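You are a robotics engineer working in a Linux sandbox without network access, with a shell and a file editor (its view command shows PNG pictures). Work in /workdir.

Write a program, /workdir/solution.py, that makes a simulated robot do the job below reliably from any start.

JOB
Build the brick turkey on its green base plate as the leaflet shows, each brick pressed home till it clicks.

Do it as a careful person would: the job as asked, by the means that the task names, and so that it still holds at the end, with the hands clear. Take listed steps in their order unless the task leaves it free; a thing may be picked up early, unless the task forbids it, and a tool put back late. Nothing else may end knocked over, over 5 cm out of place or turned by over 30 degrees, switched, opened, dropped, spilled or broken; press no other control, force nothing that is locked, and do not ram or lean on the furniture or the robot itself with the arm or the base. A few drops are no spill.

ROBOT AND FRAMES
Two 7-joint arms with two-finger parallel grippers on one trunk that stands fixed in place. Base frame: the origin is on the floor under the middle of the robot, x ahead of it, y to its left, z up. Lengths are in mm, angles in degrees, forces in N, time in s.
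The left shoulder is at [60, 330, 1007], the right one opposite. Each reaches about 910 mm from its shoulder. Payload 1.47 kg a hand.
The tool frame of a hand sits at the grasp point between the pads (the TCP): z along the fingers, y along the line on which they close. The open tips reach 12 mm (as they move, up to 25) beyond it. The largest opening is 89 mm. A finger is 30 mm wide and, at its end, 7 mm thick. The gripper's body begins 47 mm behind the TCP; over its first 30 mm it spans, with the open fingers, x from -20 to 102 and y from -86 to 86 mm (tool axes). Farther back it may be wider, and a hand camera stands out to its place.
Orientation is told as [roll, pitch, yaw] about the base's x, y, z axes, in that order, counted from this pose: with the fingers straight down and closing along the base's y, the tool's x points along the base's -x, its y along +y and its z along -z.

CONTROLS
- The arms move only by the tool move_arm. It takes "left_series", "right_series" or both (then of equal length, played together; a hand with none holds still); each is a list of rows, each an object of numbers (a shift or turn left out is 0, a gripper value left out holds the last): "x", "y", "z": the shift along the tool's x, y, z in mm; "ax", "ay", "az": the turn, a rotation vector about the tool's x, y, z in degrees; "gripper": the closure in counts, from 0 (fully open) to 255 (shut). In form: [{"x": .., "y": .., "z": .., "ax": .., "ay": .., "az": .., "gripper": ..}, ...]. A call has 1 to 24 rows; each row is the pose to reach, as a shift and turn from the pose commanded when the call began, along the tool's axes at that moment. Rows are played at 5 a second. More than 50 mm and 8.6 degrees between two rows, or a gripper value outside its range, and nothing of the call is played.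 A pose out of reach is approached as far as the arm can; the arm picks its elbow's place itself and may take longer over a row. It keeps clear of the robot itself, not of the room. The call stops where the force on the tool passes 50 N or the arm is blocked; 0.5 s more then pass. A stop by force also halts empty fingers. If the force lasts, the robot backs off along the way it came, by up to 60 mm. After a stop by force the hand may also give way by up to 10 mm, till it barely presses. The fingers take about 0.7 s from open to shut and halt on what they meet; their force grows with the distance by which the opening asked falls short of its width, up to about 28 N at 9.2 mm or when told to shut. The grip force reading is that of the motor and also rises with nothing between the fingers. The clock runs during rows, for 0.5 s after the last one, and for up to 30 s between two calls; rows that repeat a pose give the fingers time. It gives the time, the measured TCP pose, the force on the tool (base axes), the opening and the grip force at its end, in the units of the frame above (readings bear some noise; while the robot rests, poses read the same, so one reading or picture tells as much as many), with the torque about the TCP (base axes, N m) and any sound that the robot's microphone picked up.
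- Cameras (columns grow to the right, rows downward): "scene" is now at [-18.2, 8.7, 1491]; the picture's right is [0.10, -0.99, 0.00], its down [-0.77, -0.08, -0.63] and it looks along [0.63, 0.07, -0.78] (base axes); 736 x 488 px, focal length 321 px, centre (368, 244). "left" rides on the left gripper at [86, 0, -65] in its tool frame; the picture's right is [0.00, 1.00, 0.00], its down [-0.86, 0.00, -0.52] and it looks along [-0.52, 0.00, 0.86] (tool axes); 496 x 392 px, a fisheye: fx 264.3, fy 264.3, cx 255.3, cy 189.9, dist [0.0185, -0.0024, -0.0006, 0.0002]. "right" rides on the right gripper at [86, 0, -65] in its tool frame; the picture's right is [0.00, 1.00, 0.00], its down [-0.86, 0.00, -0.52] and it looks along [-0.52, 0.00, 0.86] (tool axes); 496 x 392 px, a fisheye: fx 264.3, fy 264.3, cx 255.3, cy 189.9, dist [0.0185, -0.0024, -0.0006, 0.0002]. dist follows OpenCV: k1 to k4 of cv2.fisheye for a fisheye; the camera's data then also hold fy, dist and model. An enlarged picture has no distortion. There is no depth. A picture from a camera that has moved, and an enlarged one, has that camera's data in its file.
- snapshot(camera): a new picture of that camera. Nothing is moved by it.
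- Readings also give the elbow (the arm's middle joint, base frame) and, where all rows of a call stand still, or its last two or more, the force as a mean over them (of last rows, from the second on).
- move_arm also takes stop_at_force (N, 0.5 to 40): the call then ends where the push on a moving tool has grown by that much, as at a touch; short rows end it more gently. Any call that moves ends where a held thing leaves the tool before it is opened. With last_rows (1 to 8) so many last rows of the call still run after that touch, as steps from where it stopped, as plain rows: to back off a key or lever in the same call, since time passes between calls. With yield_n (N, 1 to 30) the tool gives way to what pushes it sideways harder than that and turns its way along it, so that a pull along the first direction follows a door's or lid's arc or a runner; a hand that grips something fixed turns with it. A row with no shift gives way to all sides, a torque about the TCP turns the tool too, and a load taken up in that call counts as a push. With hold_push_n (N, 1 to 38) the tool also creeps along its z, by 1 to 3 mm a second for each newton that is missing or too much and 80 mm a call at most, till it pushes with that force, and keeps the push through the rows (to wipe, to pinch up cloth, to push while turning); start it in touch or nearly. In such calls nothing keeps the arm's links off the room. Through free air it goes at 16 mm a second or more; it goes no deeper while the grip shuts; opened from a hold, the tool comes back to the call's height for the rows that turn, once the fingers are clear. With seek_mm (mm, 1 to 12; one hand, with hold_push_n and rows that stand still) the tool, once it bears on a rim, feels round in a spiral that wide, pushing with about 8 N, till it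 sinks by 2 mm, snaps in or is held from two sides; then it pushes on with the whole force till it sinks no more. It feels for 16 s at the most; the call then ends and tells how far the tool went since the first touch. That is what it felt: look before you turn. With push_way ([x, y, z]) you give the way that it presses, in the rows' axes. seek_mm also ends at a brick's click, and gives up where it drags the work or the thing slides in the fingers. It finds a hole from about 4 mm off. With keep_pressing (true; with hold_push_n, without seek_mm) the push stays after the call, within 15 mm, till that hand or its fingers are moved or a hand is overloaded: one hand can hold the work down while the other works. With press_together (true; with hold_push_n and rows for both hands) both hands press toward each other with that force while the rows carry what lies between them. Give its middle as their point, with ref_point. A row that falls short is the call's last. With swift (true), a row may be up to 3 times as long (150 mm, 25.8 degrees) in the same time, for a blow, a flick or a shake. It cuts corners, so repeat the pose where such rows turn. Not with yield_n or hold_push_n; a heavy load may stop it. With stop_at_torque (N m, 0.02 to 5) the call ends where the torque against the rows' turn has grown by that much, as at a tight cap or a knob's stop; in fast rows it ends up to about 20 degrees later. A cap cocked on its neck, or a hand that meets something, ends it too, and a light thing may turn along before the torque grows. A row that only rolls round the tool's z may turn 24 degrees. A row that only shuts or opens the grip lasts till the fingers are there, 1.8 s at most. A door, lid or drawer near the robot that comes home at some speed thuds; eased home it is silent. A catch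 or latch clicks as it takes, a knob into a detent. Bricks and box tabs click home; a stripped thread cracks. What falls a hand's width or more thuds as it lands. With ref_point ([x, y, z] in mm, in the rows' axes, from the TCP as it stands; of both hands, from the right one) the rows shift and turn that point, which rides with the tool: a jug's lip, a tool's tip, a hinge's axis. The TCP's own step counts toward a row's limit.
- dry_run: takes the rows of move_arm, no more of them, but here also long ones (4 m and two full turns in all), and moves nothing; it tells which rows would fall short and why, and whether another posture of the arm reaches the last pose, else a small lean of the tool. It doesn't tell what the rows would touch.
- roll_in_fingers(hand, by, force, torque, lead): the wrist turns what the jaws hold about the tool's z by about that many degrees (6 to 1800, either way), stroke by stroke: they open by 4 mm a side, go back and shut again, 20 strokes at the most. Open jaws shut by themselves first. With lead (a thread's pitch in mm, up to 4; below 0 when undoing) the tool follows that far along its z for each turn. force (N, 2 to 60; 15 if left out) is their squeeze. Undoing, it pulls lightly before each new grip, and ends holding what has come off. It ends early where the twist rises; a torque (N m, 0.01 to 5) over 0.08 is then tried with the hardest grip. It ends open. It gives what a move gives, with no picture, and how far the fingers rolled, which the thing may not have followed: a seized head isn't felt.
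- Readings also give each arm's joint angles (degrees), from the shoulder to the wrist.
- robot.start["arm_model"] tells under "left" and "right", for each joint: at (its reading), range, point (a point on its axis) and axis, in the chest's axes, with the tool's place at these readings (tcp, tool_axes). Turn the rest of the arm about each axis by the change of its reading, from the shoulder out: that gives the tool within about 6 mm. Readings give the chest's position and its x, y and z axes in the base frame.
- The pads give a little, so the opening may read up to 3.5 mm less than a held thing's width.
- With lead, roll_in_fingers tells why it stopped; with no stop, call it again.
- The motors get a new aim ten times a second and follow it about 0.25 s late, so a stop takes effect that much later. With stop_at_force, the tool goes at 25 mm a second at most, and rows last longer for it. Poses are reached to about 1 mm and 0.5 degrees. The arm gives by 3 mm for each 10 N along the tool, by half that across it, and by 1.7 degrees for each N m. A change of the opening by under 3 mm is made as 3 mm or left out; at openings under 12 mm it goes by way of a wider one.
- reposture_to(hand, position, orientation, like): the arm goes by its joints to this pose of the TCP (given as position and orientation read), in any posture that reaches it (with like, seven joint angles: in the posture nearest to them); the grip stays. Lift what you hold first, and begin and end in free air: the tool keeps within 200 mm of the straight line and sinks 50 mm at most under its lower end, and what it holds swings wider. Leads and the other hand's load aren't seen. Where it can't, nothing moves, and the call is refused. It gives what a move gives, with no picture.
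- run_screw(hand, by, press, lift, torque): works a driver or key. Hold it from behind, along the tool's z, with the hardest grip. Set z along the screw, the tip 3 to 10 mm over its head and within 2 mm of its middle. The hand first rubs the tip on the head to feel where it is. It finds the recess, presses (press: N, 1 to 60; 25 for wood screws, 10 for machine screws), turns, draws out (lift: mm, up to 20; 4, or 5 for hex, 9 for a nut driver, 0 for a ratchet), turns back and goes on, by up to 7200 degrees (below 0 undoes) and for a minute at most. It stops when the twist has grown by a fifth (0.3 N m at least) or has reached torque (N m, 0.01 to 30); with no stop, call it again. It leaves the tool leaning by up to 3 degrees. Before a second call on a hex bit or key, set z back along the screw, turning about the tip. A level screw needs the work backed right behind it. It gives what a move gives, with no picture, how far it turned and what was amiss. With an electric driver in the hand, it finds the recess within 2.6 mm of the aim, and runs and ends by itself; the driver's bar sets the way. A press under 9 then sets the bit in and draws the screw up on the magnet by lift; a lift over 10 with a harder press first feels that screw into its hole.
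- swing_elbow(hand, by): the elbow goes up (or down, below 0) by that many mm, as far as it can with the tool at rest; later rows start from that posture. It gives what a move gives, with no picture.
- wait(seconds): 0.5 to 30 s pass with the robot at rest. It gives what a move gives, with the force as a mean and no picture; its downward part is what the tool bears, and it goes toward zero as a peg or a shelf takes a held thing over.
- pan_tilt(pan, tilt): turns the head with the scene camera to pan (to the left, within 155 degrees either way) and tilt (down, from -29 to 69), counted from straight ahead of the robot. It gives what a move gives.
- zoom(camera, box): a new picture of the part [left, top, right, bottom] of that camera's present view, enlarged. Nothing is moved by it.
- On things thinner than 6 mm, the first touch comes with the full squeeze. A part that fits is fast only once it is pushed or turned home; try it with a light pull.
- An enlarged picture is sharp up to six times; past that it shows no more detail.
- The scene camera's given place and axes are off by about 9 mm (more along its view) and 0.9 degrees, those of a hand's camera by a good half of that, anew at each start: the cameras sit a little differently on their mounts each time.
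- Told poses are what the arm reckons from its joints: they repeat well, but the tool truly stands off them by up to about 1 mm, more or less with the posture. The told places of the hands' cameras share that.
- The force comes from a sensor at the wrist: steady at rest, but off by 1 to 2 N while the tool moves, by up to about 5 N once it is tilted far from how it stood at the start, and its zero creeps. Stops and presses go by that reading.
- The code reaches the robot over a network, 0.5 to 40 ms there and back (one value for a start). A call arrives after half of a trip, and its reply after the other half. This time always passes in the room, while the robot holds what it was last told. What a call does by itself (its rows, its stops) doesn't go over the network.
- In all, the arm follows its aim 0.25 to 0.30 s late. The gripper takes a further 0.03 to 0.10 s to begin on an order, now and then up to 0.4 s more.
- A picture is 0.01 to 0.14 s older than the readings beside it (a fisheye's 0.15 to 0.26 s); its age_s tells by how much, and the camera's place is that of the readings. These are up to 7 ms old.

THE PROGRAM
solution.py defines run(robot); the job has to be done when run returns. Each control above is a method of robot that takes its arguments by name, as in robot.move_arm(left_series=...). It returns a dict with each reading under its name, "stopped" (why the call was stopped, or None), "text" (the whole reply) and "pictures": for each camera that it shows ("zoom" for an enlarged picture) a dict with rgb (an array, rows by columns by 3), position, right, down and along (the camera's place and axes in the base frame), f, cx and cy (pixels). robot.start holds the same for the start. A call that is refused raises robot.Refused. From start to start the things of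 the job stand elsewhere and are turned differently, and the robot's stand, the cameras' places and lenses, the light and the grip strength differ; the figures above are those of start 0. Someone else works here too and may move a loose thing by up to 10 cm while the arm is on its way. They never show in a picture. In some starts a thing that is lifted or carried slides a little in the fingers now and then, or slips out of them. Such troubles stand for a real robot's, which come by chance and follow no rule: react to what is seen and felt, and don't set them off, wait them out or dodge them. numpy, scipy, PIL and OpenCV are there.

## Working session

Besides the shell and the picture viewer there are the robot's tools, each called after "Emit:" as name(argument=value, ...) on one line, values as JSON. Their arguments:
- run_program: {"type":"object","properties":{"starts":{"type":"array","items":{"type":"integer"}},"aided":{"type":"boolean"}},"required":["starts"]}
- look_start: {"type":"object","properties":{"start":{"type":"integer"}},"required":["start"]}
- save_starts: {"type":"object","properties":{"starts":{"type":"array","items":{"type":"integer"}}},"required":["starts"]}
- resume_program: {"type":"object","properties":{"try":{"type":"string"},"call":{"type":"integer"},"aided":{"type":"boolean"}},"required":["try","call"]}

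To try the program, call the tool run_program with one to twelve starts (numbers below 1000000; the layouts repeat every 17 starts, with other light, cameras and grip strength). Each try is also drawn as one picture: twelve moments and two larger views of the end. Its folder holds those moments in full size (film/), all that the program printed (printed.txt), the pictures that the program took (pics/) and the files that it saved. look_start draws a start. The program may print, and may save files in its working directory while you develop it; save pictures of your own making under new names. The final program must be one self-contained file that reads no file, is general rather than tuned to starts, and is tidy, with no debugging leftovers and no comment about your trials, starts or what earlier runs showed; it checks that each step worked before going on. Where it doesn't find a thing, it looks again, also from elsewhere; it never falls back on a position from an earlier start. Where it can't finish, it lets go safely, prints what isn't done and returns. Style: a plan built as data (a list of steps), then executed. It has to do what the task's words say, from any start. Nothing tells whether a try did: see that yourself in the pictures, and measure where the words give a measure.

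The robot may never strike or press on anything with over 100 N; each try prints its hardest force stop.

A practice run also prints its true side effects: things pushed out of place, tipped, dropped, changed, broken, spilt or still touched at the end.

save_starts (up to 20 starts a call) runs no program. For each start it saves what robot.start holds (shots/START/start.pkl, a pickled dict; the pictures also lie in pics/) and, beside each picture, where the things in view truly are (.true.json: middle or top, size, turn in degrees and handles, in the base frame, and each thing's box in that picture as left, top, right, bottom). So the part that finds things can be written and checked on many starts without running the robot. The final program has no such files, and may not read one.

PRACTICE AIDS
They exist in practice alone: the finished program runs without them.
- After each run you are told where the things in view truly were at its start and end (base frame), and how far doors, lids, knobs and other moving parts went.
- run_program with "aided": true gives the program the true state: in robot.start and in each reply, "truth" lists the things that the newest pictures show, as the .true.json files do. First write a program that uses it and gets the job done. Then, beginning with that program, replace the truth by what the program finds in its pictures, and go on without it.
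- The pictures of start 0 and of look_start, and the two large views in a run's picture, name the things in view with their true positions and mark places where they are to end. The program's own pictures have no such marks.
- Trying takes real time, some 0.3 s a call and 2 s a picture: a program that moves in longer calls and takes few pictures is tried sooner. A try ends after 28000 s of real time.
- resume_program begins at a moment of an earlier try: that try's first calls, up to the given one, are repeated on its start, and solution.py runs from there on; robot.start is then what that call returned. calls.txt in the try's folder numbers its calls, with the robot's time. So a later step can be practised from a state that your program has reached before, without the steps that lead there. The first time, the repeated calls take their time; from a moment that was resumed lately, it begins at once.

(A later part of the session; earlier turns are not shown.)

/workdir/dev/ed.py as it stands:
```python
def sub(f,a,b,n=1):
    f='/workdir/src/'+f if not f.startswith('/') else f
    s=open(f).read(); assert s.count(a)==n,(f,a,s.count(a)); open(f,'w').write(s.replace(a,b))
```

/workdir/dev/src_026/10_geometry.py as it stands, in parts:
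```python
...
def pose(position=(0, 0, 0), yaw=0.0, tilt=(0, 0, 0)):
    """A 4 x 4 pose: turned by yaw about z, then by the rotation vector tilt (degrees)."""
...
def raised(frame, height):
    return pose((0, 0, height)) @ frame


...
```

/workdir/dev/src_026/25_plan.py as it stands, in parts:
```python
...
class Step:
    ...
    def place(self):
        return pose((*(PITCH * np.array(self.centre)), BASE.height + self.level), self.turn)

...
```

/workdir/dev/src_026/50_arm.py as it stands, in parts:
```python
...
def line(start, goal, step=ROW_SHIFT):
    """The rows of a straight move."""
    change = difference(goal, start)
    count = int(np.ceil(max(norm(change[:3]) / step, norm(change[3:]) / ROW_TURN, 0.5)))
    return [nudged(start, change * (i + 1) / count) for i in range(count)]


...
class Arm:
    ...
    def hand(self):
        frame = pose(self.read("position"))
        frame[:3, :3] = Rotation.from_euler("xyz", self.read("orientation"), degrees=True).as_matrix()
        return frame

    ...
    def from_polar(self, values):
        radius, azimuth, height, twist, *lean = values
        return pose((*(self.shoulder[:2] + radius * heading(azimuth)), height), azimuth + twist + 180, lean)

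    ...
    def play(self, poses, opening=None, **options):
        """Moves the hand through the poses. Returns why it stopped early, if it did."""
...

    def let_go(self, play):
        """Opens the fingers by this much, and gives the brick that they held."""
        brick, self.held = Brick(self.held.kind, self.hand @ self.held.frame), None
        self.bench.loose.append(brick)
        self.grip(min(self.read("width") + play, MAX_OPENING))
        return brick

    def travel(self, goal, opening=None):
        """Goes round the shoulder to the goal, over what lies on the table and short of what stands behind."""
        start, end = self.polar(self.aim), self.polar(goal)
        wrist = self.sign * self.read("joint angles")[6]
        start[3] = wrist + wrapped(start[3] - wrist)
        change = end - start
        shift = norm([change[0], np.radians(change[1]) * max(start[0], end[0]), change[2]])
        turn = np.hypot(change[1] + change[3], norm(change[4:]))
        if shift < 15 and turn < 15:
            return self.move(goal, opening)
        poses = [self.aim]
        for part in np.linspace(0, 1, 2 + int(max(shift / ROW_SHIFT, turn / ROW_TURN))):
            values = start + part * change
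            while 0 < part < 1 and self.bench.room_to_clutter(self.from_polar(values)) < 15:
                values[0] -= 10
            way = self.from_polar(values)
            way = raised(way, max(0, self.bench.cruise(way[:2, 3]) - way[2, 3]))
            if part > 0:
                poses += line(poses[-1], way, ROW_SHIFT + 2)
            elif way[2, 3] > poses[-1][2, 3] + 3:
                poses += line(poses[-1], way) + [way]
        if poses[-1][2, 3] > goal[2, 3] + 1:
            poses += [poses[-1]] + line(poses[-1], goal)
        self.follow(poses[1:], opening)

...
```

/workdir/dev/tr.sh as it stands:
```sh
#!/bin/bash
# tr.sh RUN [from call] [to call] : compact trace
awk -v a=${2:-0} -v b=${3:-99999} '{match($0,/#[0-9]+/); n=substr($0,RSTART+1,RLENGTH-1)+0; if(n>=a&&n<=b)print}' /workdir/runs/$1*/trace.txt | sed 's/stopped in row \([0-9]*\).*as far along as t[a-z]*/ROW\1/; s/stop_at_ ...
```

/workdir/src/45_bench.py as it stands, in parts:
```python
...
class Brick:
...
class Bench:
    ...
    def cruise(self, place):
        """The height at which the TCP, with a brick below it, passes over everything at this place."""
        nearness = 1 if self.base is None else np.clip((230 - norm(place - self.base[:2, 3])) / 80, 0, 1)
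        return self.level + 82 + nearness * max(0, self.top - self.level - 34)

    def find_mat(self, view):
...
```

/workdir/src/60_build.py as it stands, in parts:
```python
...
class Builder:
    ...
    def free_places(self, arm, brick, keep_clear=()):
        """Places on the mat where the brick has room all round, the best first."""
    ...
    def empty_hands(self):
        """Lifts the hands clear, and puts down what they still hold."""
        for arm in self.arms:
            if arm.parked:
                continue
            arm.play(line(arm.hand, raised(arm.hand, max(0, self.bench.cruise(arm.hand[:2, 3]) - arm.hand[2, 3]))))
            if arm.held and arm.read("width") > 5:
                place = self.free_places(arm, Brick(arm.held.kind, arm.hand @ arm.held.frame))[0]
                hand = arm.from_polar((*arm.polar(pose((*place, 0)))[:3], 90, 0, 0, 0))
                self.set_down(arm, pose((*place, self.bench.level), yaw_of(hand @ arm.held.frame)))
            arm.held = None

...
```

```bash
cd /workdir/dev && cat > /tmp/e2.py <<'EOF'
from ed import sub
sub('45_bench.py','''        """The height at which the TCP, with a brick below it, passes over everything at this place."""
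        nearness = 1 if self.base is None else np.clip((230 - norm(place - self.base[:2, 3])) / 80, 0, 1)
        return self.level + 82 + nearness * max(0, self.top - self.level - 34)
''','''        """A height that is well above everything at this place."""
        nearness = 1 if self.base is None else np.clip((230 - norm(place - self.base[:2, 3])) / 80, 0, 1)
        return self.level + 48 + nearness * max(0, self.top - self.level - 34)
''')
sub('50_arm.py','''            way = self.from_polar(values)
            way = raised(way, max(0, self.bench.cruise(way[:2, 3]) - way[2, 3]))
''','''            way = self.lifted(self.from_polar(values))
''')
sub('50_arm.py','''    def travel(self, goal, opening=None):
''','''    def lifted(self, hand):
        """The pose, raised if need be, so that the fingers and what they hold clear everything."""
        lowest = min(hand[2, 3] - 34, self.carried(hand).bottom if self.held else np.inf)
        return raised(hand, max(0, self.bench.cruise(hand[:2, 3]) - lowest))

    def travel(self, goal, opening=None):
''')
sub('50_arm.py','''    def let_go(self, play):
        """Opens the fingers by this much, and gives the brick that they held."""
        brick, self.held = Brick(self.held.kind, self.hand @ self.held.frame), None
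''','''    def carried(self, hand):
        """The held brick, with the hand in this pose."""
        return Brick(self.held.kind, hand @ self.held.frame)

    def let_go(self, play):
        """Opens the fingers by this much, and gives the brick that they held."""
        brick, self.held = self.carried(self.hand), None
''')
sub('60_build.py','''            arm.play(line(arm.hand, raised(arm.hand, max(0, self.bench.cruise(arm.hand[:2, 3]) - arm.hand[2, 3]))))
''','''            arm.play(line(arm.hand, arm.lifted(arm.hand)))
''')
sub('60_build.py','''self.free_places(arm, Brick(arm.held.kind, arm.hand @ arm.held.frame))[0]''','''self.free_places(arm, arm.carried(arm.hand))[0]''')
EOF
PYTHONPATH=. python3 /tmp/e2.py; grep -n cruise ../src/*.py; (python3 mock.py 8:1 0 3:5 & python3 mock.py 10:5 15:3 & wait) 2>&1 | tail -30; cd ..; dev/build.sh dev/x_log.py dev/x_drop.py
```

```text
../src/45_bench.py:95:    def cruise(self, place):
../src/50_arm.py:182:        return raised(hand, max(0, self.bench.cruise(hand[:2, 3]) - lowest))
10:5 The turkey is built.
     15 {'survey': 3, 'set_down': 2, 'tipped': 1} clock 399 cpu 8
8:1 The turkey is built.
     15 {'survey': 4, 'drag': 98, 'set_down': 3, 'tipped': 2} clock 461 cpu 12
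0 The turkey is built.
     15 {'twist ': 1, 'survey': 2, 'set_down': 2, 'drag': 69} clock 428 cpu 11
15:3 The turkey is built.
     15 {'twist ': 1, 'survey': 4, 'set_down': 9, 'drag': 128, 'tipped': 2, 'out of reach set_down': 4, 'out of reach pick': 2} clock 547 cpu 17
3:5 The turkey is built.
     15 {'survey': 3, 'set_down': 1, 'tipped': 1} clock 395 cpu 9
1758 solution.py
```

Emit:
run_program(starts=[52,53,55,56,57,58,59,60,61,62], aided=true)

```text
start 52: the program ran to its end; ended at 1508 s after 540 calls; force stops 0; side effects: turkey on the floor; picture: runs/028_start52/film.png
truly, at the start (base frame, mm): green base plate middle [721.0, 75.0, 753.0], turned 104.0 degrees; orange two-by-four building plate middle [559.0, 377.0, 753.0], turned 89.0 degrees; brown two-by-four brick middle [498.0, 129.0, 759.0], turned 137.0 degrees; brown two-by-four brick middle [615.0, -291.0, 757.0], turned 117.0 degrees; red two-by-three brick middle [577.0, -131.0, 760.0], turned 106.0 degrees; red two-by-three brick middle [710.0, 404.0, 760.0], turned -168.0 degrees; brown two-by-four brick middle [625.0, -25.0, 760.0], turned 93.0 degrees; orange two-by-four brick middle [707.0, -108.0, 760.0], turned 145.0 degrees; orange two-by-four brick middle [624.0, 362.0, 760.0], turned 88.0 degrees; yellow two-by-four brick middle [748.0, 488.0, 760.0], turned -3.0 degrees; yellow two-by-two sloped brick middle [494.0, 245.0, 756.0], turned -1.0 degrees; yellow two-by-two sloped brick middle [783.0, 308.0, 760.0], turned -118.0 degrees; red two-by-two brick middle [692.0, 575.0, 752.0], turned -82.0 degrees; yellow two-by-three building plate middle [539.0, 513.0, 753.0], turned -136.0 degrees; brown two-by-two brick middle [691.0, 256.0, 760.0],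 turned 90.0 degrees; black round brick middle [641.0, 264.0, 760.0], turned 42.0 degrees
truly, at the end (base frame, mm): green base plate middle [601.0, 197.0, 753.0], turned 101.0 degrees; orange two-by-four building plate middle [633.0, 203.0, 760.0], turned 101.0 degrees; brown two-by-four brick middle [601.0, 197.0, 766.0], turned 101.0 degrees; brown two-by-four brick middle [570.0, 191.0, 766.0], turned 101.0 degrees; red two-by-three brick middle [574.0, 167.0, 786.0], turned 101.0 degrees; red two-by-three brick middle [565.0, 214.0, 786.0], turned 101.0 degrees; brown two-by-four brick middle [179.0, 437.0, 16.0], turned -96.0 degrees; orange two-by-four brick middle [707.0, -108.0, 760.0], turned 145.0 degrees; orange two-by-four brick middle [624.0, 362.0, 760.0], turned 88.0 degrees; yellow two-by-four brick middle [748.0, 488.0, 760.0], turned -3.0 degrees; yellow two-by-two sloped brick middle [493.0, 245.0, 756.0], turned 0.0 degrees; yellow two-by-two sloped brick middle [783.0, 308.0, 760.0], turned -118.0 degrees; red two-by-two brick middle [692.0, 575.0, 752.0], turned -82.0 degrees; yellow two-by-three building plate middle [539.0, 513.0, 753.0], turned -136.0 degrees; brown two-by-two brick middle [701.0, 258.0, 760.0], turned 62.0 degrees; black round brick middle [709.0, 330.0, 760.0], turned -140.0 degrees
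[182 #109] step 3 (brown 2x4 brick): dropped
[354 #193] step 5 (brown 2x4 brick): the brown 2x4 brick isn't where it was
[534 #239] step 5 (brown 2x4 brick): the fingers didn't close on the brown 2x4 brick
[565 #256] step 5 (brown 2x4 brick): the fingers didn't close on the brown 2x4 brick
[864 #339] step 5 (brown 2x4 brick): the brown 2x4 brick isn't where it was
[1033 #384] step 5 (brown 2x4 brick): the fingers didn't close on the brown 2x4 brick
[1158 #420] step 5 (brown 2x4 brick): the fingers didn't close on the brown 2x4 brick
[1329 #464] step 5 (brown 2x4 brick): the fingers didn't close on the brown 2x4 brick
[1502 #537] step 5 (brown 2x4 brick): the fingers met something beside the brown 2x4 brick
Not done: step 5 (brown 2x4 brick), step 6 (orange 2x4 brick), step 6 (orange 2x4 brick), step 7 (yellow 2x4 brick), step 7 (yellow sloped brick), step 7 (yellow sloped brick), step 8 (red 2x2 brick), step 9 (yellow 2x3 plate), step 10 (brown 2x2 brick), step 11 (black round brick)

start 53: the program ran to its end; ended at 1917 s after 895 calls; force stops 0; side effects: none; picture: runs/028_start53/film.png
truly, at the start (base frame, mm): green base plate middle [634.0, -4.0, 753.0], turned 148.0 degrees; orange two-by-four building plate middle [459.0, 227.0, 753.0], turned 89.0 degrees; brown two-by-four brick middle [413.0, -189.0, 760.0], turned 99.0 degrees; brown two-by-four brick middle [608.0, -395.0, 760.0], turned 94.0 degrees; red two-by-three brick middle [550.0, -253.0, 760.0], turned 80.0 degrees; red two-by-three brick middle [609.0, 263.0, 760.0], turned 94.0 degrees; brown two-by-four brick middle [584.0, -145.0, 760.0], turned 65.0 degrees; orange two-by-four brick middle [623.0, -299.0, 760.0], turned -159.0 degrees; orange two-by-four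 brick middle [540.0, 199.0, 760.0], turned -81.0 degrees; yellow two-by-four brick middle [444.0, 451.0, 752.0], turned 32.0 degrees; yellow two-by-two sloped brick middle [410.0, 80.0, 760.0], turned 32.0 degrees; yellow two-by-two sloped brick middle [649.0, 195.0, 760.0], turned -134.0 degrees; red two-by-two brick middle [520.0, 312.0, 760.0], turned -158.0 degrees; yellow two-by-three building plate middle [664.0, 338.0, 753.0], turned -30.0 degrees; brown two-by-two brick middle [591.0, 106.0, 760.0], turned 90.0 degrees; black round brick middle [515.0, 95.0, 760.0], turned 148.0 degrees
truly, at the end (base frame, mm): green base plate middle [588.0, -2.0, 753.0], turned 147.0 degrees; orange two-by-four building plate middle [605.0, 25.0, 760.0], turned 147.0 degrees; brown two-by-four brick middle [571.0, -29.0, 766.0], turned 147.0 degrees; brown two-by-four brick middle [588.0, -2.0, 766.0], turned 147.0 degrees; red two-by-three brick middle [591.0, -42.0, 785.0], turned 147.0 degrees; red two-by-three brick middle [550.0, -16.0, 785.0], turned 147.0 degrees; brown two-by-four brick middle [588.0, -2.0, 785.0], turned 147.0 degrees; orange two-by-four brick middle [598.0, -46.0, 805.0], turned 147.0 degrees; orange two-by-four brick middle [544.0, -12.0, 804.0], turned -33.0 degrees; yellow two-by-four brick middle [571.0, -29.0, 824.0], turned -33.0 degrees; yellow two-by-two sloped brick middle [611.0, -55.0, 824.0], turned -33.0 degrees; yellow two-by-two sloped brick middle [530.0, -3.0, 824.0], turned 148.0 degrees; red two-by-two brick middle [588.0, -2.0, 805.0], turned -33.0 degrees; yellow two-by-three building plate middle [592.0, 4.0, 817.0], turned 57.0 degrees; brown two-by-two brick middle [588.0, -2.0, 830.0], turned 57.0 degrees; black round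 brick middle [737.0, -99.0, 763.0], turned 8.0 degrees
[156 #97] step 3 (brown 2x4 brick): dropped
[322 #200] step 5 (brown 2x4 brick): dropped
[460 #281] step 7 (yellow 2x4 brick): dropped
[576 #355] step 8 (red 2x2 brick): dropped
[697 #433] step 11 (black round brick): dropped
[874 #499] step 11 (black round brick): no black round brick is in view
[1045 #565] step 11 (black round brick): no black round brick is in view
[1212 #630] step 11 (black round brick): no black round brick is in view
[1380 #696] step 11 (black round brick): no black round brick is in view
[1561 #761] step 11 (black round brick): no black round brick is in view
[1734 #827] step 11 (black round brick): no black round brick is in view
[1909 #892] step 11 (black round brick): no black round brick is in view
Not done: step 11 (black round brick)

start 55: the program ran to its end; ended at 879 s after 517 calls; force stops 0; side effects: none; picture: runs/028_start55/film.png
truly, at the start (base frame, mm): green base plate middle [629.0, -100.0, 753.0], turned 149.0 degrees; orange two-by-four building plate middle [759.0, 131.0, 753.0], turned -7.0 degrees; brown two-by-four brick middle [536.0, -239.0, 760.0], turned 23.0 degrees; brown two-by-four brick middle [588.0, -409.0, 760.0], turned -138.0 degrees; red two-by-three brick middle [515.0, -350.0, 760.0], turned 58.0 degrees; red two-by-three brick middle [726.0, 200.0, 760.0], turned 67.0 degrees; brown two-by-four brick middle [699.0, -224.0, 760.0], turned 167.0 degrees; orange two-by-four brick middle [724.0, -317.0, 760.0], turned 143.0 degrees; orange two-by-four brick middle [624.0, 162.0, 760.0], turned 88.0 degrees; yellow two-by-four brick middle [566.0, 380.0, 752.0], turned 175.0 degrees; yellow two-by-two sloped brick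 middle [535.0, 39.0, 760.0], turned 119.0 degrees; yellow two-by-two sloped brick middle [525.0, 118.0, 760.0], turned -141.0 degrees; red two-by-two brick middle [671.0, 284.0, 760.0], turned 69.0 degrees; yellow two-by-three building plate middle [526.0, 295.0, 753.0], turned 148.0 degrees; brown two-by-two brick middle [691.0, 56.0, 760.0], turned 90.0 degrees; black round brick middle [596.0, 45.0, 760.0], turned 63.0 degrees
truly, at the end (base frame, mm): green base plate middle [566.0, -43.0, 753.0], turned 148.0 degrees; orange two-by-four building plate middle [583.0, -16.0, 760.0], turned -32.0 degrees; brown two-by-four brick middle [566.0, -43.0, 785.0], turned 148.0 degrees; brown two-by-four brick middle [549.0, -70.0, 766.0], turned -32.0 degrees; red two-by-three brick middle [569.0, -83.0, 785.0], turned 148.0 degrees; red two-by-three brick middle [529.0, -57.0, 785.0], turned 148.0 degrees; brown two-by-four brick middle [566.0, -43.0, 766.0], turned 148.0 degrees; orange two-by-four brick middle [576.0, -87.0, 805.0], turned 148.0 degrees; orange two-by-four brick middle [522.0, -53.0, 804.0], turned 148.0 degrees; yellow two-by-four brick middle [549.0, -70.0, 824.0], turned 148.0 degrees; yellow two-by-two sloped brick middle [508.0, -44.0, 824.0], turned 148.0 degrees; yellow two-by-two sloped brick middle [590.0, -95.0, 824.0], turned -32.0 degrees; red two-by-two brick middle [566.0, -43.0, 805.0], turned 148.0 degrees; yellow two-by-three building plate middle [571.0, -36.0, 817.0], turned -122.0 degrees; brown two-by-two brick middle [566.0, -43.0, 830.0], turned 58.0 degrees; black round brick middle [567.0, -43.0, 849.0], turned 58.0 degrees
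[74 #42] step 2 (orange 2x4 plate): stopped in row 9 (right hand): the held thing left the tool; the commanded pose is now the measured one
[247 #146] step 3 (brown 2x4 brick): dropped
[389 #230] step 5 (brown 2x4 brick): dropped
[570 #326] step 7 (yellow 2x4 brick): dropped
[632 #363] step 7 (yellow sloped brick): stopped in row 11 (right hand): the held thing left the tool; the commanded pose is now the measured one
[732 #420] step 8 (red 2x2 brick): dropped
The turkey is built.

start 56: the program ran to its end; ended at 795 s after 492 calls; force stops 0; side effects: none; picture: runs/028_start56/film.png
truly, at the start (base frame, mm): green base plate middle [516.0, -42.0, 753.0], turned -172.0 degrees; orange two-by-four building plate middle [626.0, 266.0, 753.0], turned 42.0 degrees; brown two-by-four brick middle [360.0, -195.0, 760.0], turned 29.0 degrees; brown two-by-four brick middle [417.0, -423.0, 760.0], turned -22.0 degrees; red two-by-three brick middle [499.0, -272.0, 760.0], turned -113.0 degrees; red two-by-three brick middle [362.0, 163.0, 760.0], turned 101.0 degrees; brown two-by-four brick middle [482.0, -150.0, 760.0], turned 110.0 degrees; orange two-by-four brick middle [375.0, -285.0, 760.0], turned -106.0 degrees; orange two-by-four brick middle [457.0, 208.0, 760.0], turned 88.0 degrees; yellow two-by-four brick middle [394.0, 350.0, 760.0], turned 89.0 degrees; yellow two-by-two sloped brick middle [346.0, 14.0, 760.0], turned 124.0 degrees; yellow two-by-two sloped brick middle [626.0, 160.0, 760.0], turned -81.0 degrees; red two-by-two brick middle [532.0, 352.0, 760.0], turned 10.0 degrees; yellow two-by-three building plate middle [522.0, 448.0, 745.0], turned -146.0 degrees; brown two-by-two brick middle [484.0, 98.0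, 760.0], turned 90.0 degrees; black round brick middle [433.0, 81.0, 760.0], turned -75.0 degrees
truly, at the end (base frame, mm): green base plate middle [513.0, -46.0, 753.0], turned -171.0 degrees; orange two-by-four building plate middle [518.0, -77.0, 760.0], turned 9.0 degrees; brown two-by-four brick middle [508.0, -14.0, 766.0], turned 9.0 degrees; brown two-by-four brick middle [513.0, -46.0, 785.0], turned -171.0 degrees; red two-by-three brick middle [532.0, -10.0, 785.0], turned -171.0 degrees; red two-by-three brick middle [485.0, -18.0, 785.0], turned -171.0 degrees; brown two-by-four brick middle [513.0, -46.0, 766.0], turned -171.0 degrees; orange two-by-four brick middle [477.0, -19.0, 805.0], turned 9.0 degrees; orange two-by-four brick middle [540.0, -9.0, 804.0], turned 9.0 degrees; yellow two-by-four brick middle [508.0, -14.0, 824.0], turned 9.0 degrees; yellow two-by-two sloped brick middle [461.0, -21.0, 824.0], turned -171.0 degrees; yellow two-by-two sloped brick middle [556.0, -6.0, 824.0], turned 9.0 degrees; red two-by-two brick middle [513.0, -46.0, 804.0], turned 99.0 degrees; yellow two-by-three building plate middle [515.0, -54.0, 817.0], turned -81.0 degrees; brown two-by-two brick middle [513.0, -46.0, 830.0], turned 9.0 degrees; black round brick middle [514.0, -46.0, 849.0], turned -171.0 degrees
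[161 #99] step 3 (brown 2x4 brick): dropped
[283 #172] step 5 (brown 2x4 brick): dropped
[411 #248] step 7 (yellow 2x4 brick): dropped
[556 #339] step 8 (red 2x2 brick): dropped
[618 #376] step 9 (yellow 2x3 plate): the fingers didn't close on the yellow 2x3 plate
[710 #438] step 11 (black round brick): dropped
The turkey is built.

start 57: the program ran to its end; ended at 694 s after 461 calls; force stops 0; side effects: none; picture: runs/028_start57/film.png
truly, at the start (base frame, mm): green base plate middle [457.0, -39.0, 753.0], turned -98.0 degrees; orange two-by-four building plate middle [408.0, 155.0, 753.0], turned -94.0 degrees; brown two-by-four brick middle [386.0, -211.0, 760.0], turned -6.0 degrees; brown two-by-four brick middle [438.0, -427.0, 760.0], turned 10.0 degrees; red two-by-three brick middle [524.0, -317.0, 760.0], turned 28.0 degrees; red two-by-three brick middle [513.0, 151.0, 760.0], turned 41.0 degrees; brown two-by-four brick middle [494.0, -197.0, 760.0], turned 126.0 degrees; orange two-by-four brick middle [379.0, -315.0, 760.0], turned -103.0 degrees; orange two-by-four brick middle [590.0, 113.0, 760.0], turned 148.0 degrees; yellow two-by-four brick middle [566.0, 293.0, 760.0], turned 36.0 degrees; yellow two-by-two sloped brick middle [413.0, 88.0, 760.0], turned 85.0 degrees; yellow two-by-two sloped brick middle [630.0, 195.0, 760.0], turned 32.0 degrees; red two-by-two brick middle [516.0, 367.0, 752.0], turned -96.0 degrees; yellow two-by-three building plate middle [485.0, 282.0, 753.0], turned -41.0 degrees; brown two-by-two brick middle [572.0, 48.0, 760.0], turned 16.0 degrees; black round brick middle [482.0, 66.0, 760.0], turned -94.0 degrees
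truly, at the end (base frame, mm): green base plate middle [453.0, -39.0, 753.0], turned -99.0 degrees; orange two-by-four building plate middle [485.0, -44.0, 760.0], turned -99.0 degrees; brown two-by-four brick middle [453.0, -39.0, 766.0], turned 81.0 degrees; brown two-by-four brick middle [453.0, -39.0, 785.0], turned 81.0 degrees; red two-by-three brick middle [425.0, -11.0, 785.0], turned 81.0 degrees; red two-by-three brick middle [418.0, -58.0, 785.0], turned 81.0 degrees; brown two-by-four brick middle [422.0, -34.0, 766.0], turned 81.0 degrees; orange two-by-four brick middle [417.0, -66.0, 805.0], turned -99.0 degrees; orange two-by-four brick middle [427.0, -3.0, 804.0], turned 81.0 degrees; yellow two-by-four brick middle [422.0, -34.0, 824.0], turned 81.0 degrees; yellow two-by-two sloped brick middle [429.0, 13.0, 824.0], turned 81.0 degrees; yellow two-by-two sloped brick middle [414.0, -82.0, 824.0], turned -99.0 degrees; red two-by-two brick middle [453.0, -39.0, 805.0], turned 171.0 degrees; yellow two-by-three building plate middle [461.0, -40.0, 817.0], turned -9.0 degrees; brown two-by-two brick middle [453.0, -39.0, 830.0], turned -9.0 degrees; black round brick middle [454.0, -39.0, 849.0], turned -99.0 degrees
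[89 #55] step 2 (orange 2x4 plate): dropped
step 2 (orange 2x4 plate): the brick sits in its place, but no click was heard
[233 #160] step 4 (red 2x3 brick): dropped
[260 #175] step 4 (red 2x3 brick): the red 2x3 brick isn't where it was
[359 #240] step 6 (orange 2x4 brick): dropped
[467 #310] step 7 (yellow sloped brick): dropped
[583 #389] step 9 (yellow 2x3 plate): dropped
The turkey is built.

start 58: the program ran to its end; ended at 2236 s after 806 calls; force stops 0; side effects: turkey on the floor; picture: runs/028_start58/film.png
truly, at the start (base frame, mm): green base plate middle [564.0, -7.0, 753.0], turned -154.0 degrees; orange two-by-four building plate middle [509.0, 227.0, 753.0], turned 89.0 degrees; brown two-by-four brick middle [464.0, -157.0, 760.0], turned 160.0 degrees; brown two-by-four brick middle [554.0, -401.0, 760.0], turned -87.0 degrees; red two-by-three brick middle [629.0, -231.0, 760.0], turned 66.0 degrees; red two-by-three brick middle [661.0, 207.0, 760.0], turned 94.0 degrees; brown two-by-four brick middle [636.0, -154.0, 760.0], turned 64.0 degrees; orange two-by-four brick middle [483.0, -407.0, 760.0], turned -149.0 degrees; orange two-by-four brick middle [574.0, 212.0, 760.0], turned 88.0 degrees; yellow two-by-four brick middle [698.0, 370.0, 760.0], turned -110.0 degrees; yellow two-by-two sloped brick middle [442.0, 363.0, 756.0], turned 83.0 degrees; yellow two-by-two sloped brick middle [724.0, 175.0, 760.0], turned 160.0 degrees; red two-by-two brick middle [601.0, 420.0, 752.0], turned -6.0 degrees; yellow two-by-three building plate middle [707.0, 276.0, 753.0], turned 117.0 degrees; brown two-by-two brick middle [641.0, 106.0, 760.0], turned 90.0 degrees; black round brick middle [573.0, 126.0, 760.0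], turned -92.0 degrees
truly, at the end (base frame, mm): green base plate middle [563.0, -9.0, 753.0], turned -154.0 degrees; orange two-by-four building plate middle [577.0, -38.0, 760.0], turned 26.0 degrees; brown two-by-four brick middle [563.0, -9.0, 766.0], turned -154.0 degrees; brown two-by-four brick middle [549.0, 20.0, 766.0], turned 26.0 degrees; red two-by-three brick middle [527.0, 9.0, 785.0], turned 26.0 degrees; red two-by-three brick middle [571.0, 30.0, 785.0], turned 26.0 degrees; brown two-by-four brick middle [563.0, -9.0, 785.0], turned 26.0 degrees; orange two-by-four brick middle [578.0, 34.0, 805.0], turned 26.0 degrees; orange two-by-four brick middle [520.0, 6.0, 804.0], turned 26.0 degrees; yellow two-by-four brick middle [549.0, 20.0, 824.0], turned -154.0 degrees; yellow two-by-two sloped brick middle [-162.0, 620.0, 16.0], turned 124.0 degrees; yellow two-by-two sloped brick middle [506.0, -1.0, 824.0], turned -154.0 degrees; red two-by-two brick middle [601.0, 420.0, 752.0], turned -6.0 degrees; yellow two-by-three building plate middle [707.0, 276.0, 753.0], turned 117.0 degrees; brown two-by-two brick middle [642.0, 106.0, 760.0], turned 90.0 degrees; black round brick middle [573.0, 126.0, 760.0], turned -92.0 degrees
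[168 #106] step 3 (brown 2x4 brick): stopped in row 10 (right hand): the held thing left the tool; the commanded pose is now the measured one
[228 #140] step 4 (red 2x3 brick): dropped
[401 #251] step 6 (orange 2x4 brick): dropped
[560 #342] step 7 (yellow sloped brick): dropped
[808 #425] step 7 (yellow sloped brick): no yellow sloped brick is in view
[1043 #489] step 7 (yellow sloped brick): no yellow sloped brick is in view
[1092 #503] step 7 (yellow sloped brick): the yellow sloped brick isn't where it was
[1277 #547] step 7 (yellow sloped brick): the yellow sloped brick isn't where it was
[1524 #610] step 7 (yellow sloped brick): no yellow sloped brick is in view
[1759 #674] step 7 (yellow sloped brick): no yellow sloped brick is in view
[1996 #739] step 7 (yellow sloped brick): no yellow sloped brick is in view
[2230 #803] step 7 (yellow sloped brick): no yellow sloped brick is in view
Not done: step 7 (yellow sloped brick), step 8 (red 2x2 brick), step 9 (yellow 2x3 plate), step 10 (brown 2x2 brick), step 11 (black round brick)

start 59: the program ran to its end; ended at 1337 s after 846 calls; force stops 0; side effects: turkey on the floor; picture: runs/028_start59/film.png
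truly, at the start (base frame, mm): green base plate middle [667.0, 95.0, 753.0], turned -95.0 degrees; orange two-by-four building plate middle [469.0, 407.0, 753.0], turned 154.0 degrees; brown two-by-four brick middle [496.0, 133.0, 760.0], turned -71.0 degrees; brown two-by-four brick middle [626.0, -251.0, 760.0], turned 85.0 degrees; red two-by-three brick middle [690.0, -178.0, 760.0], turned -50.0 degrees; red two-by-three brick middle [722.0, 285.0, 760.0], turned 62.0 degrees; brown two-by-four brick middle [611.0, -69.0, 760.0], turned -97.0 degrees; orange two-by-four brick middle [539.0, -139.0, 760.0], turned -64.0 degrees; orange two-by-four brick middle [561.0, 363.0, 760.0], turned 56.0 degrees; yellow two-by-four brick middle [705.0, 421.0, 760.0], turned 172.0 degrees; yellow two-by-two sloped brick middle [441.0, 218.0, 757.0], turned 144.0 degrees; yellow two-by-two sloped brick middle [659.0, 316.0, 760.0], turned -75.0 degrees; red two-by-two brick middle [700.0, 473.0, 760.0], turned -11.0 degrees; yellow two-by-three building plate middle [570.0, 490.0, 750.0], turned 93.0 degrees; brown two-by-two brick middle [641.0, 206.0, 760.0], turned 90.0 degrees; black round brick middle [540.0, -59.0, 760.0], turned -123.0 degrees
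truly, at the end (base frame, mm): green base plate middle [578.0, 53.0, 753.0], turned -93.0 degrees; orange two-by-four building plate middle [610.0, 51.0, 760.0], turned 87.0 degrees; brown two-by-four brick middle [578.0, 53.0, 785.0], turned 87.0 degrees; brown two-by-four brick middle [546.0, 54.0, 766.0], turned 87.0 degrees; red two-by-three brick middle [545.0, 30.0, 785.0], turned -93.0 degrees; red two-by-three brick middle [547.0, 78.0, 785.0], turned 87.0 degrees; brown two-by-four brick middle [578.0, 53.0, 766.0], turned -93.0 degrees; orange two-by-four brick middle [545.0, 22.0, 805.0], turned -93.0 degrees; orange two-by-four brick middle [548.0, 86.0, 805.0], turned 87.0 degrees; yellow two-by-four brick middle [546.0, 54.0, 824.0], turned 87.0 degrees; yellow two-by-two sloped brick middle [548.0, 102.0, 824.0], turned 87.0 degrees; yellow two-by-two sloped brick middle [544.0, 6.0, 824.0], turned -93.0 degrees; red two-by-two brick middle [10.0, 622.0, 16.0], turned 91.0 degrees; yellow two-by-three building plate middle [570.0, 490.0, 750.0], turned 92.0 degrees; brown two-by-two brick middle [642.0, 206.0, 760.0], turned 90.0 degrees; black round brick middle [540.0, -59.0, 760.0], turned -123.0 degrees
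[152 #95] step 3 (brown 2x4 brick): dropped
[380 #216] step 5 (brown 2x4 brick): dropped
[502 #294] step 7 (yellow 2x4 brick): dropped
[622 #376] step 8 (red 2x2 brick): dropped
[719 #441] step 8 (red 2x2 brick): no red 2x2 brick is in view
[825 #508] step 8 (red 2x2 brick): no red 2x2 brick is in view
[926 #575] step 8 (red 2x2 brick): no red 2x2 brick is in view
[1024 #642] step 8 (red 2x2 brick): no red 2x2 brick is in view
[1124 #709] step 8 (red 2x2 brick): no red 2x2 brick is in view
[1226 #776] step 8 (red 2x2 brick): no red 2x2 brick is in view
[1330 #843] step 8 (red 2x2 brick): no red 2x2 brick is in view
Not done: step 8 (red 2x2 brick), step 9 (yellow 2x3 plate), step 10 (brown 2x2 brick), step 11 (black round brick)

start 60: the program ran to its end; ended at 1824 s after 934 calls; force stops 0; side effects: none; picture: runs/028_start60/film.png
truly, at the start (base frame, mm): green base plate middle [601.0, 4.0, 753.0], turned -126.0 degrees; orange two-by-four building plate middle [681.0, 279.0, 753.0], turned -156.0 degrees; brown two-by-four brick middle [407.0, -117.0, 760.0], turned 83.0 degrees; brown two-by-four brick middle [543.0, -341.0, 760.0], turned 76.0 degrees; red two-by-three brick middle [657.0, -157.0, 760.0], turned 118.0 degrees; red two-by-three brick middle [457.0, 273.0, 760.0], turned 66.0 degrees; brown two-by-four brick middle [585.0, -124.0, 760.0], turned 168.0 degrees; orange two-by-four brick middle [427.0, -305.0, 760.0], turned -44.0 degrees; orange two-by-four brick middle [588.0, 317.0, 760.0], turned 88.0 degrees; yellow two-by-four brick middle [493.0, 395.0, 760.0], turned -131.0 degrees; yellow two-by-two sloped brick middle [395.0, 403.0, 757.0], turned 7.0 degrees; yellow two-by-two sloped brick middle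 [609.0, 226.0, 760.0], turned -147.0 degrees; red two-by-two brick middle [625.0, 478.0, 752.0], turned 69.0 degrees; yellow two-by-three building plate middle [458.0, 483.0, 745.0], turned -41.0 degrees; brown two-by-two brick middle [617.0, 169.0, 760.0], turned -104.0 degrees; black round brick middle [560.0, 140.0, 760.0], turned -87.0 degrees
truly, at the end (base frame, mm): green base plate middle [601.0, 17.0, 753.0], turned -129.0 degrees; orange two-by-four building plate middle [626.0, -3.0, 760.0], turned -129.0 degrees; brown two-by-four brick middle [601.0, 17.0, 766.0], turned 51.0 degrees; brown two-by-four brick middle [601.0, 17.0, 785.0], turned 51.0 degrees; red two-by-three brick middle [591.0, 56.0, 785.0], turned 51.0 degrees; red two-by-three brick middle [561.0, 19.0, 785.0], turned 51.0 degrees; brown two-by-four brick middle [576.0, 37.0, 766.0], turned -129.0 degrees; orange two-by-four brick middle [556.0, 13.0, 804.0], turned 51.0 degrees; orange two-by-four brick middle [596.0, 62.0, 805.0], turned -129.0 degrees; yellow two-by-four brick middle [576.0, 37.0, 824.0], turned -129.0 degrees; yellow two-by-two sloped brick middle [546.0, 0.0, 824.0], turned -129.0 degrees; yellow two-by-two sloped brick middle [606.0, 74.0, 824.0], turned 51.0 degrees; red two-by-two brick middle [601.0, 17.0, 804.0], turned 141.0 degrees; yellow two-by-three building plate middle [607.0, 12.0, 817.0], turned -39.0 degrees; brown two-by-two brick middle [601.0, 17.0, 830.0], turned -129.0 degrees; black round brick middle [601.0, 17.0, 849.0], turned 141.0 degrees
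[118 #70] step 3 (brown 2x4 brick): dropped
[271 #157] step 4 (red 2x3 brick): dropped
[421 #247] step 6 (orange 2x4 brick): dropped
[640 #372] step 7 (yellow sloped brick): dropped
[1016 #566] step 7 (yellow sloped brick): the yellow sloped brick doesn't go on
[1347 #749] step 7 (yellow sloped brick): the yellow sloped brick doesn't go on
[1732 #886] step 10 (brown 2x2 brick): dropped
The turkey is built.

start 61: the program ran to its end; ended at 953 s after 549 calls; force stops 0; side effects: none; picture: runs/028_start61/film.png
truly, at the start (base frame, mm): green base plate middle [555.0, -25.0, 753.0], turned 90.0 degrees; orange two-by-four building plate middle [459.0, 227.0, 753.0], turned 89.0 degrees; brown two-by-four brick middle [427.0, -194.0, 760.0], turned 117.0 degrees; brown two-by-four brick middle [503.0, -499.0, 752.0], turned 151.0 degrees; red two-by-three brick middle [481.0, -275.0, 760.0], turned -61.0 degrees; red two-by-three brick middle [620.0, 267.0, 760.0], turned 120.0 degrees; brown two-by-four brick middle [556.0, -137.0, 760.0], turned 121.0 degrees; orange two-by-four brick middle [617.0, -273.0, 760.0], turned 139.0 degrees; orange two-by-four brick middle [550.0, 193.0, 760.0], turned 161.0 degrees; yellow two-by-four brick middle [683.0, 311.0, 760.0], turned -100.0 degrees; yellow two-by-two sloped brick middle [396.0, 203.0, 757.0], turned -111.0 degrees; yellow two-by-two sloped brick middle [625.0, 197.0, 760.0], turned 176.0 degrees; red two-by-two brick middle [622.0, 341.0, 760.0], turned -167.0 degrees; yellow two-by-three building plate middle [643.0, 431.0, 745.0], turned 23.0 degrees; brown two-by-two brick middle [610.0, 93.0, 760.0], turned -88.0 degrees; black round brick middle [499.0, 83.0, 760.0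], turned 115.0 degrees
truly, at the end (base frame, mm): green base plate middle [548.0, -26.0, 753.0], turned 88.0 degrees; orange two-by-four building plate middle [580.0, -27.0, 760.0], turned 88.0 degrees; brown two-by-four brick middle [548.0, -26.0, 766.0], turned -92.0 degrees; brown two-by-four brick middle [548.0, -26.0, 785.0], turned 88.0 degrees; red two-by-three brick middle [516.0, -49.0, 785.0], turned -92.0 degrees; red two-by-three brick middle [517.0, -1.0, 785.0], turned 88.0 degrees; brown two-by-four brick middle [516.0, -25.0, 766.0], turned 88.0 degrees; orange two-by-four brick middle [516.0, -57.0, 805.0], turned 88.0 degrees; orange two-by-four brick middle [517.0, 7.0, 804.0], turned -92.0 degrees; yellow two-by-four brick middle [517.0, -25.0, 824.0], turned 88.0 degrees; yellow two-by-two sloped brick middle [515.0, -73.0, 824.0], turned -92.0 degrees; yellow two-by-two sloped brick middle [518.0, 23.0, 824.0], turned 88.0 degrees; red two-by-two brick middle [548.0, -26.0, 804.0], turned 178.0 degrees; yellow two-by-three building plate middle [556.0, -27.0, 817.0], turned -2.0 degrees; brown two-by-two brick middle [548.0, -26.0, 830.0], turned -92.0 degrees; black round brick middle [549.0, -26.0, 849.0], turned 178.0 degrees
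[163 #103] step 3 (brown 2x4 brick): dropped
[316 #183] step 5 (brown 2x4 brick): dropped
[467 #265] step 7 (yellow 2x4 brick): dropped
[684 #386] step 8 (red 2x2 brick): dropped
[831 #476] step 11 (black round brick): dropped
The turkey is built.

start 62: the program ran to its end; ended at 376 s after 185 calls; force stops 0; side effects: none; picture: runs/028_start62/film.png
truly, at the start (base frame, mm): green base plate middle [624.0, 136.0, 753.0], turned 133.0 degrees; orange two-by-four building plate middle [696.0, 391.0, 753.0], turned -78.0 degrees; brown two-by-four brick middle [490.0, 219.0, 760.0], turned 72.0 degrees; brown two-by-four brick middle [622.0, -260.0, 760.0], turned 18.0 degrees; red two-by-three brick middle [666.0, -167.0, 760.0], turned 25.0 degrees; red two-by-three brick middle [705.0, 315.0, 760.0], turned -41.0 degrees; brown two-by-four brick middle [580.0, -4.0, 760.0], turned -30.0 degrees; orange two-by-four brick middle [472.0, -160.0, 760.0], turned -75.0 degrees; orange two-by-four brick middle [545.0, 365.0, 760.0], turned 84.0 degrees; yellow two-by-four brick middle [530.0, 539.0, 758.0], turned -111.0 degrees; yellow two-by-two sloped brick middle [447.0, 43.0, 757.0], turned 74.0 degrees; yellow two-by-two sloped brick middle [641.0, 324.0, 760.0], turned 92.0 degrees; red two-by-two brick middle [700.0, 475.0, 760.0], turned 107.0 degrees; yellow two-by-three building plate middle [665.0, 603.0, 745.0], turned -53.0 degrees; brown two-by-two brick middle [641.0, 256.0, 760.0], turned 90.0 degrees; black round brick middle [586.0, 282.0, 760.0], turned -158.0 degrees
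truly, at the end (base frame, mm): green base plate middle [700.0, 82.0, 753.0], turned 134.0 degrees; orange two-by-four building plate middle [696.0, 391.0, 753.0], turned -78.0 degrees; brown two-by-four brick middle [490.0, 219.0, 760.0], turned 72.0 degrees; brown two-by-four brick middle [622.0, -260.0, 760.0], turned 18.0 degrees; red two-by-three brick middle [666.0, -167.0, 760.0], turned 24.0 degrees; red two-by-three brick middle [705.0, 315.0, 760.0], turned -42.0 degrees; brown two-by-four brick middle [580.0, -4.0, 760.0], turned -30.0 degrees; orange two-by-four brick middle [472.0, -160.0, 760.0], turned -75.0 degrees; orange two-by-four brick middle [545.0, 365.0, 760.0], turned 84.0 degrees; yellow two-by-four brick middle [530.0, 539.0, 758.0], turned -111.0 degrees; yellow two-by-two sloped brick middle [447.0, 43.0, 757.0], turned 74.0 degrees; yellow two-by-two sloped brick middle [641.0, 324.0, 760.0], turned 92.0 degrees; red two-by-two brick middle [700.0, 475.0, 760.0], turned 107.0 degrees; yellow two-by-three building plate middle [665.0, 603.0, 745.0], turned -53.0 degrees; brown two-by-two brick middle [641.0, 256.0, 760.0], turned 90.0 degrees; black round brick middle [586.0, 282.0, 760.0], turned -158.0 degrees
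[66 #37] step 2 (orange 2x4 plate): the model isn't where it was
[95 #50] step 2 (orange 2x4 plate): the model isn't where it was
[122 #62] step 2 (orange 2x4 plate): the model isn't where it was
[172 #86] step 2 (orange 2x4 plate): the model isn't where it was
[221 #110] step 2 (orange 2x4 plate): the model isn't where it was
[271 #134] step 2 (orange 2x4 plate): the model isn't where it was
[320 #158] step 2 (orange 2x4 plate): the model isn't where it was
[368 #182] step 2 (orange 2x4 plate): the model isn't where it was
Not done: step 2 (orange 2x4 plate), step 3 (brown 2x4 brick), step 3 (brown 2x4 brick), step 4 (red 2x3 brick), step 4 (red 2x3 brick), step 5 (brown 2x4 brick), step 6 (orange 2x4 brick), step 6 (orange 2x4 brick), step 7 (yellow 2x4 brick), step 7 (yellow sloped brick), step 7 (yellow sloped brick), step 8 (red 2x2 brick), step 9 (yellow 2x3 plate), step 10 (brown 2x2 brick), step 11 (black round brick)
```

```bash
cd /workdir && W=190 dev/tr.sh 028_start62 0 75 | grep -v "loose " | cut -c1-190
```

```text
[0 #0] empty
[1 #1] move l 1 [381.9, 261.7, 1079.4] [0.1, -0.1, 0.0] F [0.0, 0.1, 0.0] w 88.8 0.0 
[2 #2] move r 1 [462.0, -21.3, 1030.1] [0.0, 0.0, 0.0] F [-0.1, -0.1, 0.1] w 88.8 0.0 
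[2 #2] survey
[5 #3] move l 15 [259.9, 499.5, 999.6] [-0.2, 0.1, 120.1] F [-0.1, 0.0, 0.0] w 88.8 0.1 
[11 #5] move r 17 [259.8, -499.9, 999.7] [0.1, 0.1, -119.9] F [0.5, -0.3, 0.2] w 88.8 0.1 
[11 #7] spot green base plate 1 ('0.89 0.95', [9.0, 1.7, -13.6, -0.0, 0.1, 133.9], '[626.5 136.7 736.4] yaw 133.9 tilt [-0.1 0. ]')
[11 #10] base [626.5 136.7 736.4] yaw 133.9 tilt [-0.1 0. ] level 736.4009891347229 hints [array([ 659.35, -260.29]), array([600.35, 283.71]), array([599.35, 283.71])] doubt []
[11 #10] calib
[18 #11] move l 16 [588.4, 120.8, 908.0] [0.0, 0.0, 68.4] F [0.1, 0.1, 0.0] w 88.8 0.1 
[18 #11] level
[19 #13] spot green base plate 1 None
[19 #13] spot green base plate 1 None
[19 #13] spot green base plate 1 None
[19 #13] spot green base plate 1 ('0.69 0.69', [4.2, -7.8, 5.7, 0.4, -1.1, -0.4], '[630.8 128.9 742.1] yaw 133.5 tilt [ 0.3 -1.1]')
[19 #13] spot green base plate 1 ('0.64 0.74', [2.9, -8.9, -12.6, 1.1, -1.6, -0.8], '[629.4 127.8 743.8] yaw 133.2 tilt [ 1. -1.6]')
[19 #13] spot green base plate 1 None
[19 #13] spot green base plate 1 None
[23 #14] move l 2 [592.1, 111.7, 847.7] [0.2, 0.2, 67.8] F [0.0, 0.3, 0.0] w 88.8 0.0 
[24 #16] spot green base plate 1 ('0.84 0.96', [-0.6, 0.7, 1.8, -1.3, 1.1, -0.5], '[630.2 129.7 743.9] yaw 133.0 tilt [-1. -0.]')
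[28 #17] move l 12 [583.2, 146.4, 848.1] [0.1, 0.1, 160.6] F [-0.2, 0.3, -0.3] w 88.8 0.0 
[29 #19] spot green base plate 1 ('0.83 0.94', [0.6, 11.3, 1.5, 1.0, -1.3, -0.0], '[630.8 140.9 745.4] yaw 133.0 tilt [ 0. -1.3]')
[32 #20] move l 12 [610.1, 177.6, 847.4] [0.1, -0.1, -105.5] F [-0.1, 0.0, -0.2] w 88.8 0.0 
[33 #22] spot green base plate 1 ('0.84 0.84', [-12.0, 0.2, -1.7, 0.7, 1.5, -0.0], '[618.7 141.1 743.7] yaw 133.0 tilt [0.8 0.2]')
[33 #22] touch
[35 #23] move l 4 [615.3, 137.3, 809.4] [-0.2, -0.1, -109.2] F [0.0, 0.0, 0.0] w 0.0 21.7 
[38 #24] move l 19 {'stop': 3} [615.5, 137.7, 772.7] [0.1, 0.1, -109.2] F [0.0, 0.0, 0.2] w 0.0 22.1 ROW15 tool got 
[39 #25] move l 2 [616.1, 137.7, 822.5] [0.2, 0.2, -109.2] F [0.0, 0.5, 0.0] w 0.0 21.8 
[39 #25] calibrated left [ 5.61 -3.06 7.38 -0.87 0.45 -0.12] [624.8 135.8 738. ] yaw 133.3 tilt [-0. -0.]
[39 #25] survey
[43 #26] move l 17 [259.5, 500.0, 999.6] [-0.1, 0.2, 120.1] F [0.1, 0.1, -0.2] w 0.0 22.0 
[45 #29] spot green base plate 1 ('0.90 0.95', [-3.3, -0.1, -1.1, 0.1, 0.1, 134.4], '[702.7 83.4 736.9] yaw 134.4 tilt [-0.1 0.1]')
[45 #33] base [624.8 135.8 738. ] yaw 133.4 tilt [0.1 0.1] level 737.95 hints [] doubt []
[45 #33] do step 2 (orange 2x4 plate)
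[45 #33] relocate
[45 #33] pick
[45 #33] way right brown 2x4 brick [504.9 48.5 738.3] yaw 149.7 tilt [0.6 0.2] cost 209 opening 43.4
[45 #33] calib
[62 #34] move r 20 [599.3, -73.0, 875.7] [0.2, -0.3, -62.4] F [0.3, -0.3, 0.2] w 88.8 0.1 
[65 #35] move r 5 [566.8, 123.9, 844.4] [-0.1, 0.0, -48.2] F [0.2, 0.1, -0.1] w 88.8 0.1 
[66 #37] spot green base plate 1 None
[66 #37] SETBACK in calibrate_hand the model isn't where it was
[66 #37] empty
[68 #38] move r 1 [565.2, 124.7, 844.2] [-0.1, 0.1, -48.2] F [0.4, 0.1, -0.2] w 88.8 0.1 
[68 #38] survey
[72 #39] move r 20 [376.2, -470.4, 968.6] [0.0, 0.1, -105.6] F [0.4, -0.1, -0.1] w 88.8 0.1 
[74 #40] move r 5 [260.0, -500.5, 999.1] [-0.1, 0.3, -120.1] F [0.0, 0.4, 0.0] w 88.8 0.0 
[75 #43] spot green base plate 1 ('0.89 0.95', [-5.0, -0.4, 5.0, 0.8, 0.9, 0.7], '[619.9 135.3 743. ] yaw 134.1 tilt [0.8 1. ]')
[75 #46] base [619.9 135.3 743. ] yaw 134.1 tilt [0.8 1. ] level 737.95 hints [] doubt []
[75 #46] do step 2 (orange 2x4 plate)
[75 #46] relocate
[75 #46] pick
[75 #46] way right brown 2x4 brick [504.9 48.5 738.3] yaw 149.7 tilt [0.5 0.3] cost 209 opening 43.4
[75 #46] calib
[92 #47] move r 20 [599.0, -73.2, 875.2] [0.1, 0.1, -62.4] F [0.1, 0.2, 0.2] w 88.8 0.1 
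[94 #48] move r 5 [566.5, 123.8, 844.2] [-0.3, -0.1, -48.0] F [0.5, -0.1, 0.0] w 88.8 0.1 
[95 #50] spot green base plate 1 None
[95 #50] SETBACK in calibrate_hand the model isn't where it was
[95 #50] empty
[97 #51] move r 1 [563.4, 127.1, 843.9] [-0.2, 0.1, -47.9] F [0.3, 0.1, -0.2] w 88.8 0.0 
[97 #51] survey
[101 #52] move r 20 [374.9, -469.2, 964.8] [0.4, 0.2, -105.4] F [0.0, 0.1, 0.0] w 88.8 0.1 
[103 #53] move r 5 [260.8, -499.9, 1000.2] [-0.2, 0.2, -119.9] F [-0.2, 0.3, -0.2] w 88.8 0.0 
[103 #55] spot green base plate 1 ('0.89 0.95', [0.1, 0.1, -0.1, 0.0, -0.0, 0.0], '[619.9 135.4 742.9] yaw 134.1 tilt [0.9 1. ]')
[103 #58] base [619.9 135.4 742.9] yaw 134.1 tilt [0.9 1. ] level 737.95 hints [] doubt []
[103 #58] do step 2 (orange 2x4 plate)
[103 #58] relocate
[103 #58] pick
[103 #58] way right brown 2x4 brick [504.8 48.4 738.3] yaw 149.7 tilt [0.5 0.3] cost 233 opening 43.4
[103 #58] calib
[118 #59] move r 20 [599.3, -72.6, 874.5] [-0.2, 0.2, -62.3] F [0.6, -0.1, 0.1] w 88.8 0.0 
[121 #60] move r 5 [565.6, 125.3, 843.9] [-0.2, 0.3, -48.2] F [0.3, 0.1, -0.2] w 88.8 0.0 
[122 #62] spot green base plate 1 None
[122 #62] SETBACK in calibrate_hand the model isn't where it was
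[122 #62] empty
[124 #63] move r 1 [566.1, 125.5, 844.5] [-0.3, 0.3, -48.2] F [0.2, 0.2, -0.2] w 88.8 0.1 
[124 #63] survey
[128 #64] move r 20 [376.7, -470.5, 968.3] [-0.1, 0.4, -105.6] F [-0.3, 0.1, -0.3] w 88.8 0.0 
[130 #65] move r 5 [260.2, -499.3, 999.8] [-0.1, -0.2, -119.9] F [-0.1, 0.4, -0.1] w 88.8 0.0 
[130 #67] spot green base plate 1 ('0.89 0.95', [-0.0, -0.0, 0.1, 0.0, -0.0, 0.0], '[619.9 135.4 743. ] yaw 134.1 tilt [0.9 1. ]')
[130 #70] base [619.9 135.4 743. ] yaw 134.1 tilt [0.9 1. ] level 737.95 hints [] doubt []
[143 #71] move l 16 [620.3, 136.3, 938.0] [0.0, 0.0, 160.9] F [0.1, 0.0, 0.2] w 88.8 0.0 
[144 #73] STRAY [619.89 135.38] ['orange 2x4 plate'] last ('black round brick', '[512.9 338.3 738.2] yaw 22.0 tilt [1. 0.1]')
[149 #74] move l 15 [619.7, 135.0, 937.9] [-0.1, 0.0, -79.3] F [0.1, 0.0, 0.2] w 88.8 0.0 
```

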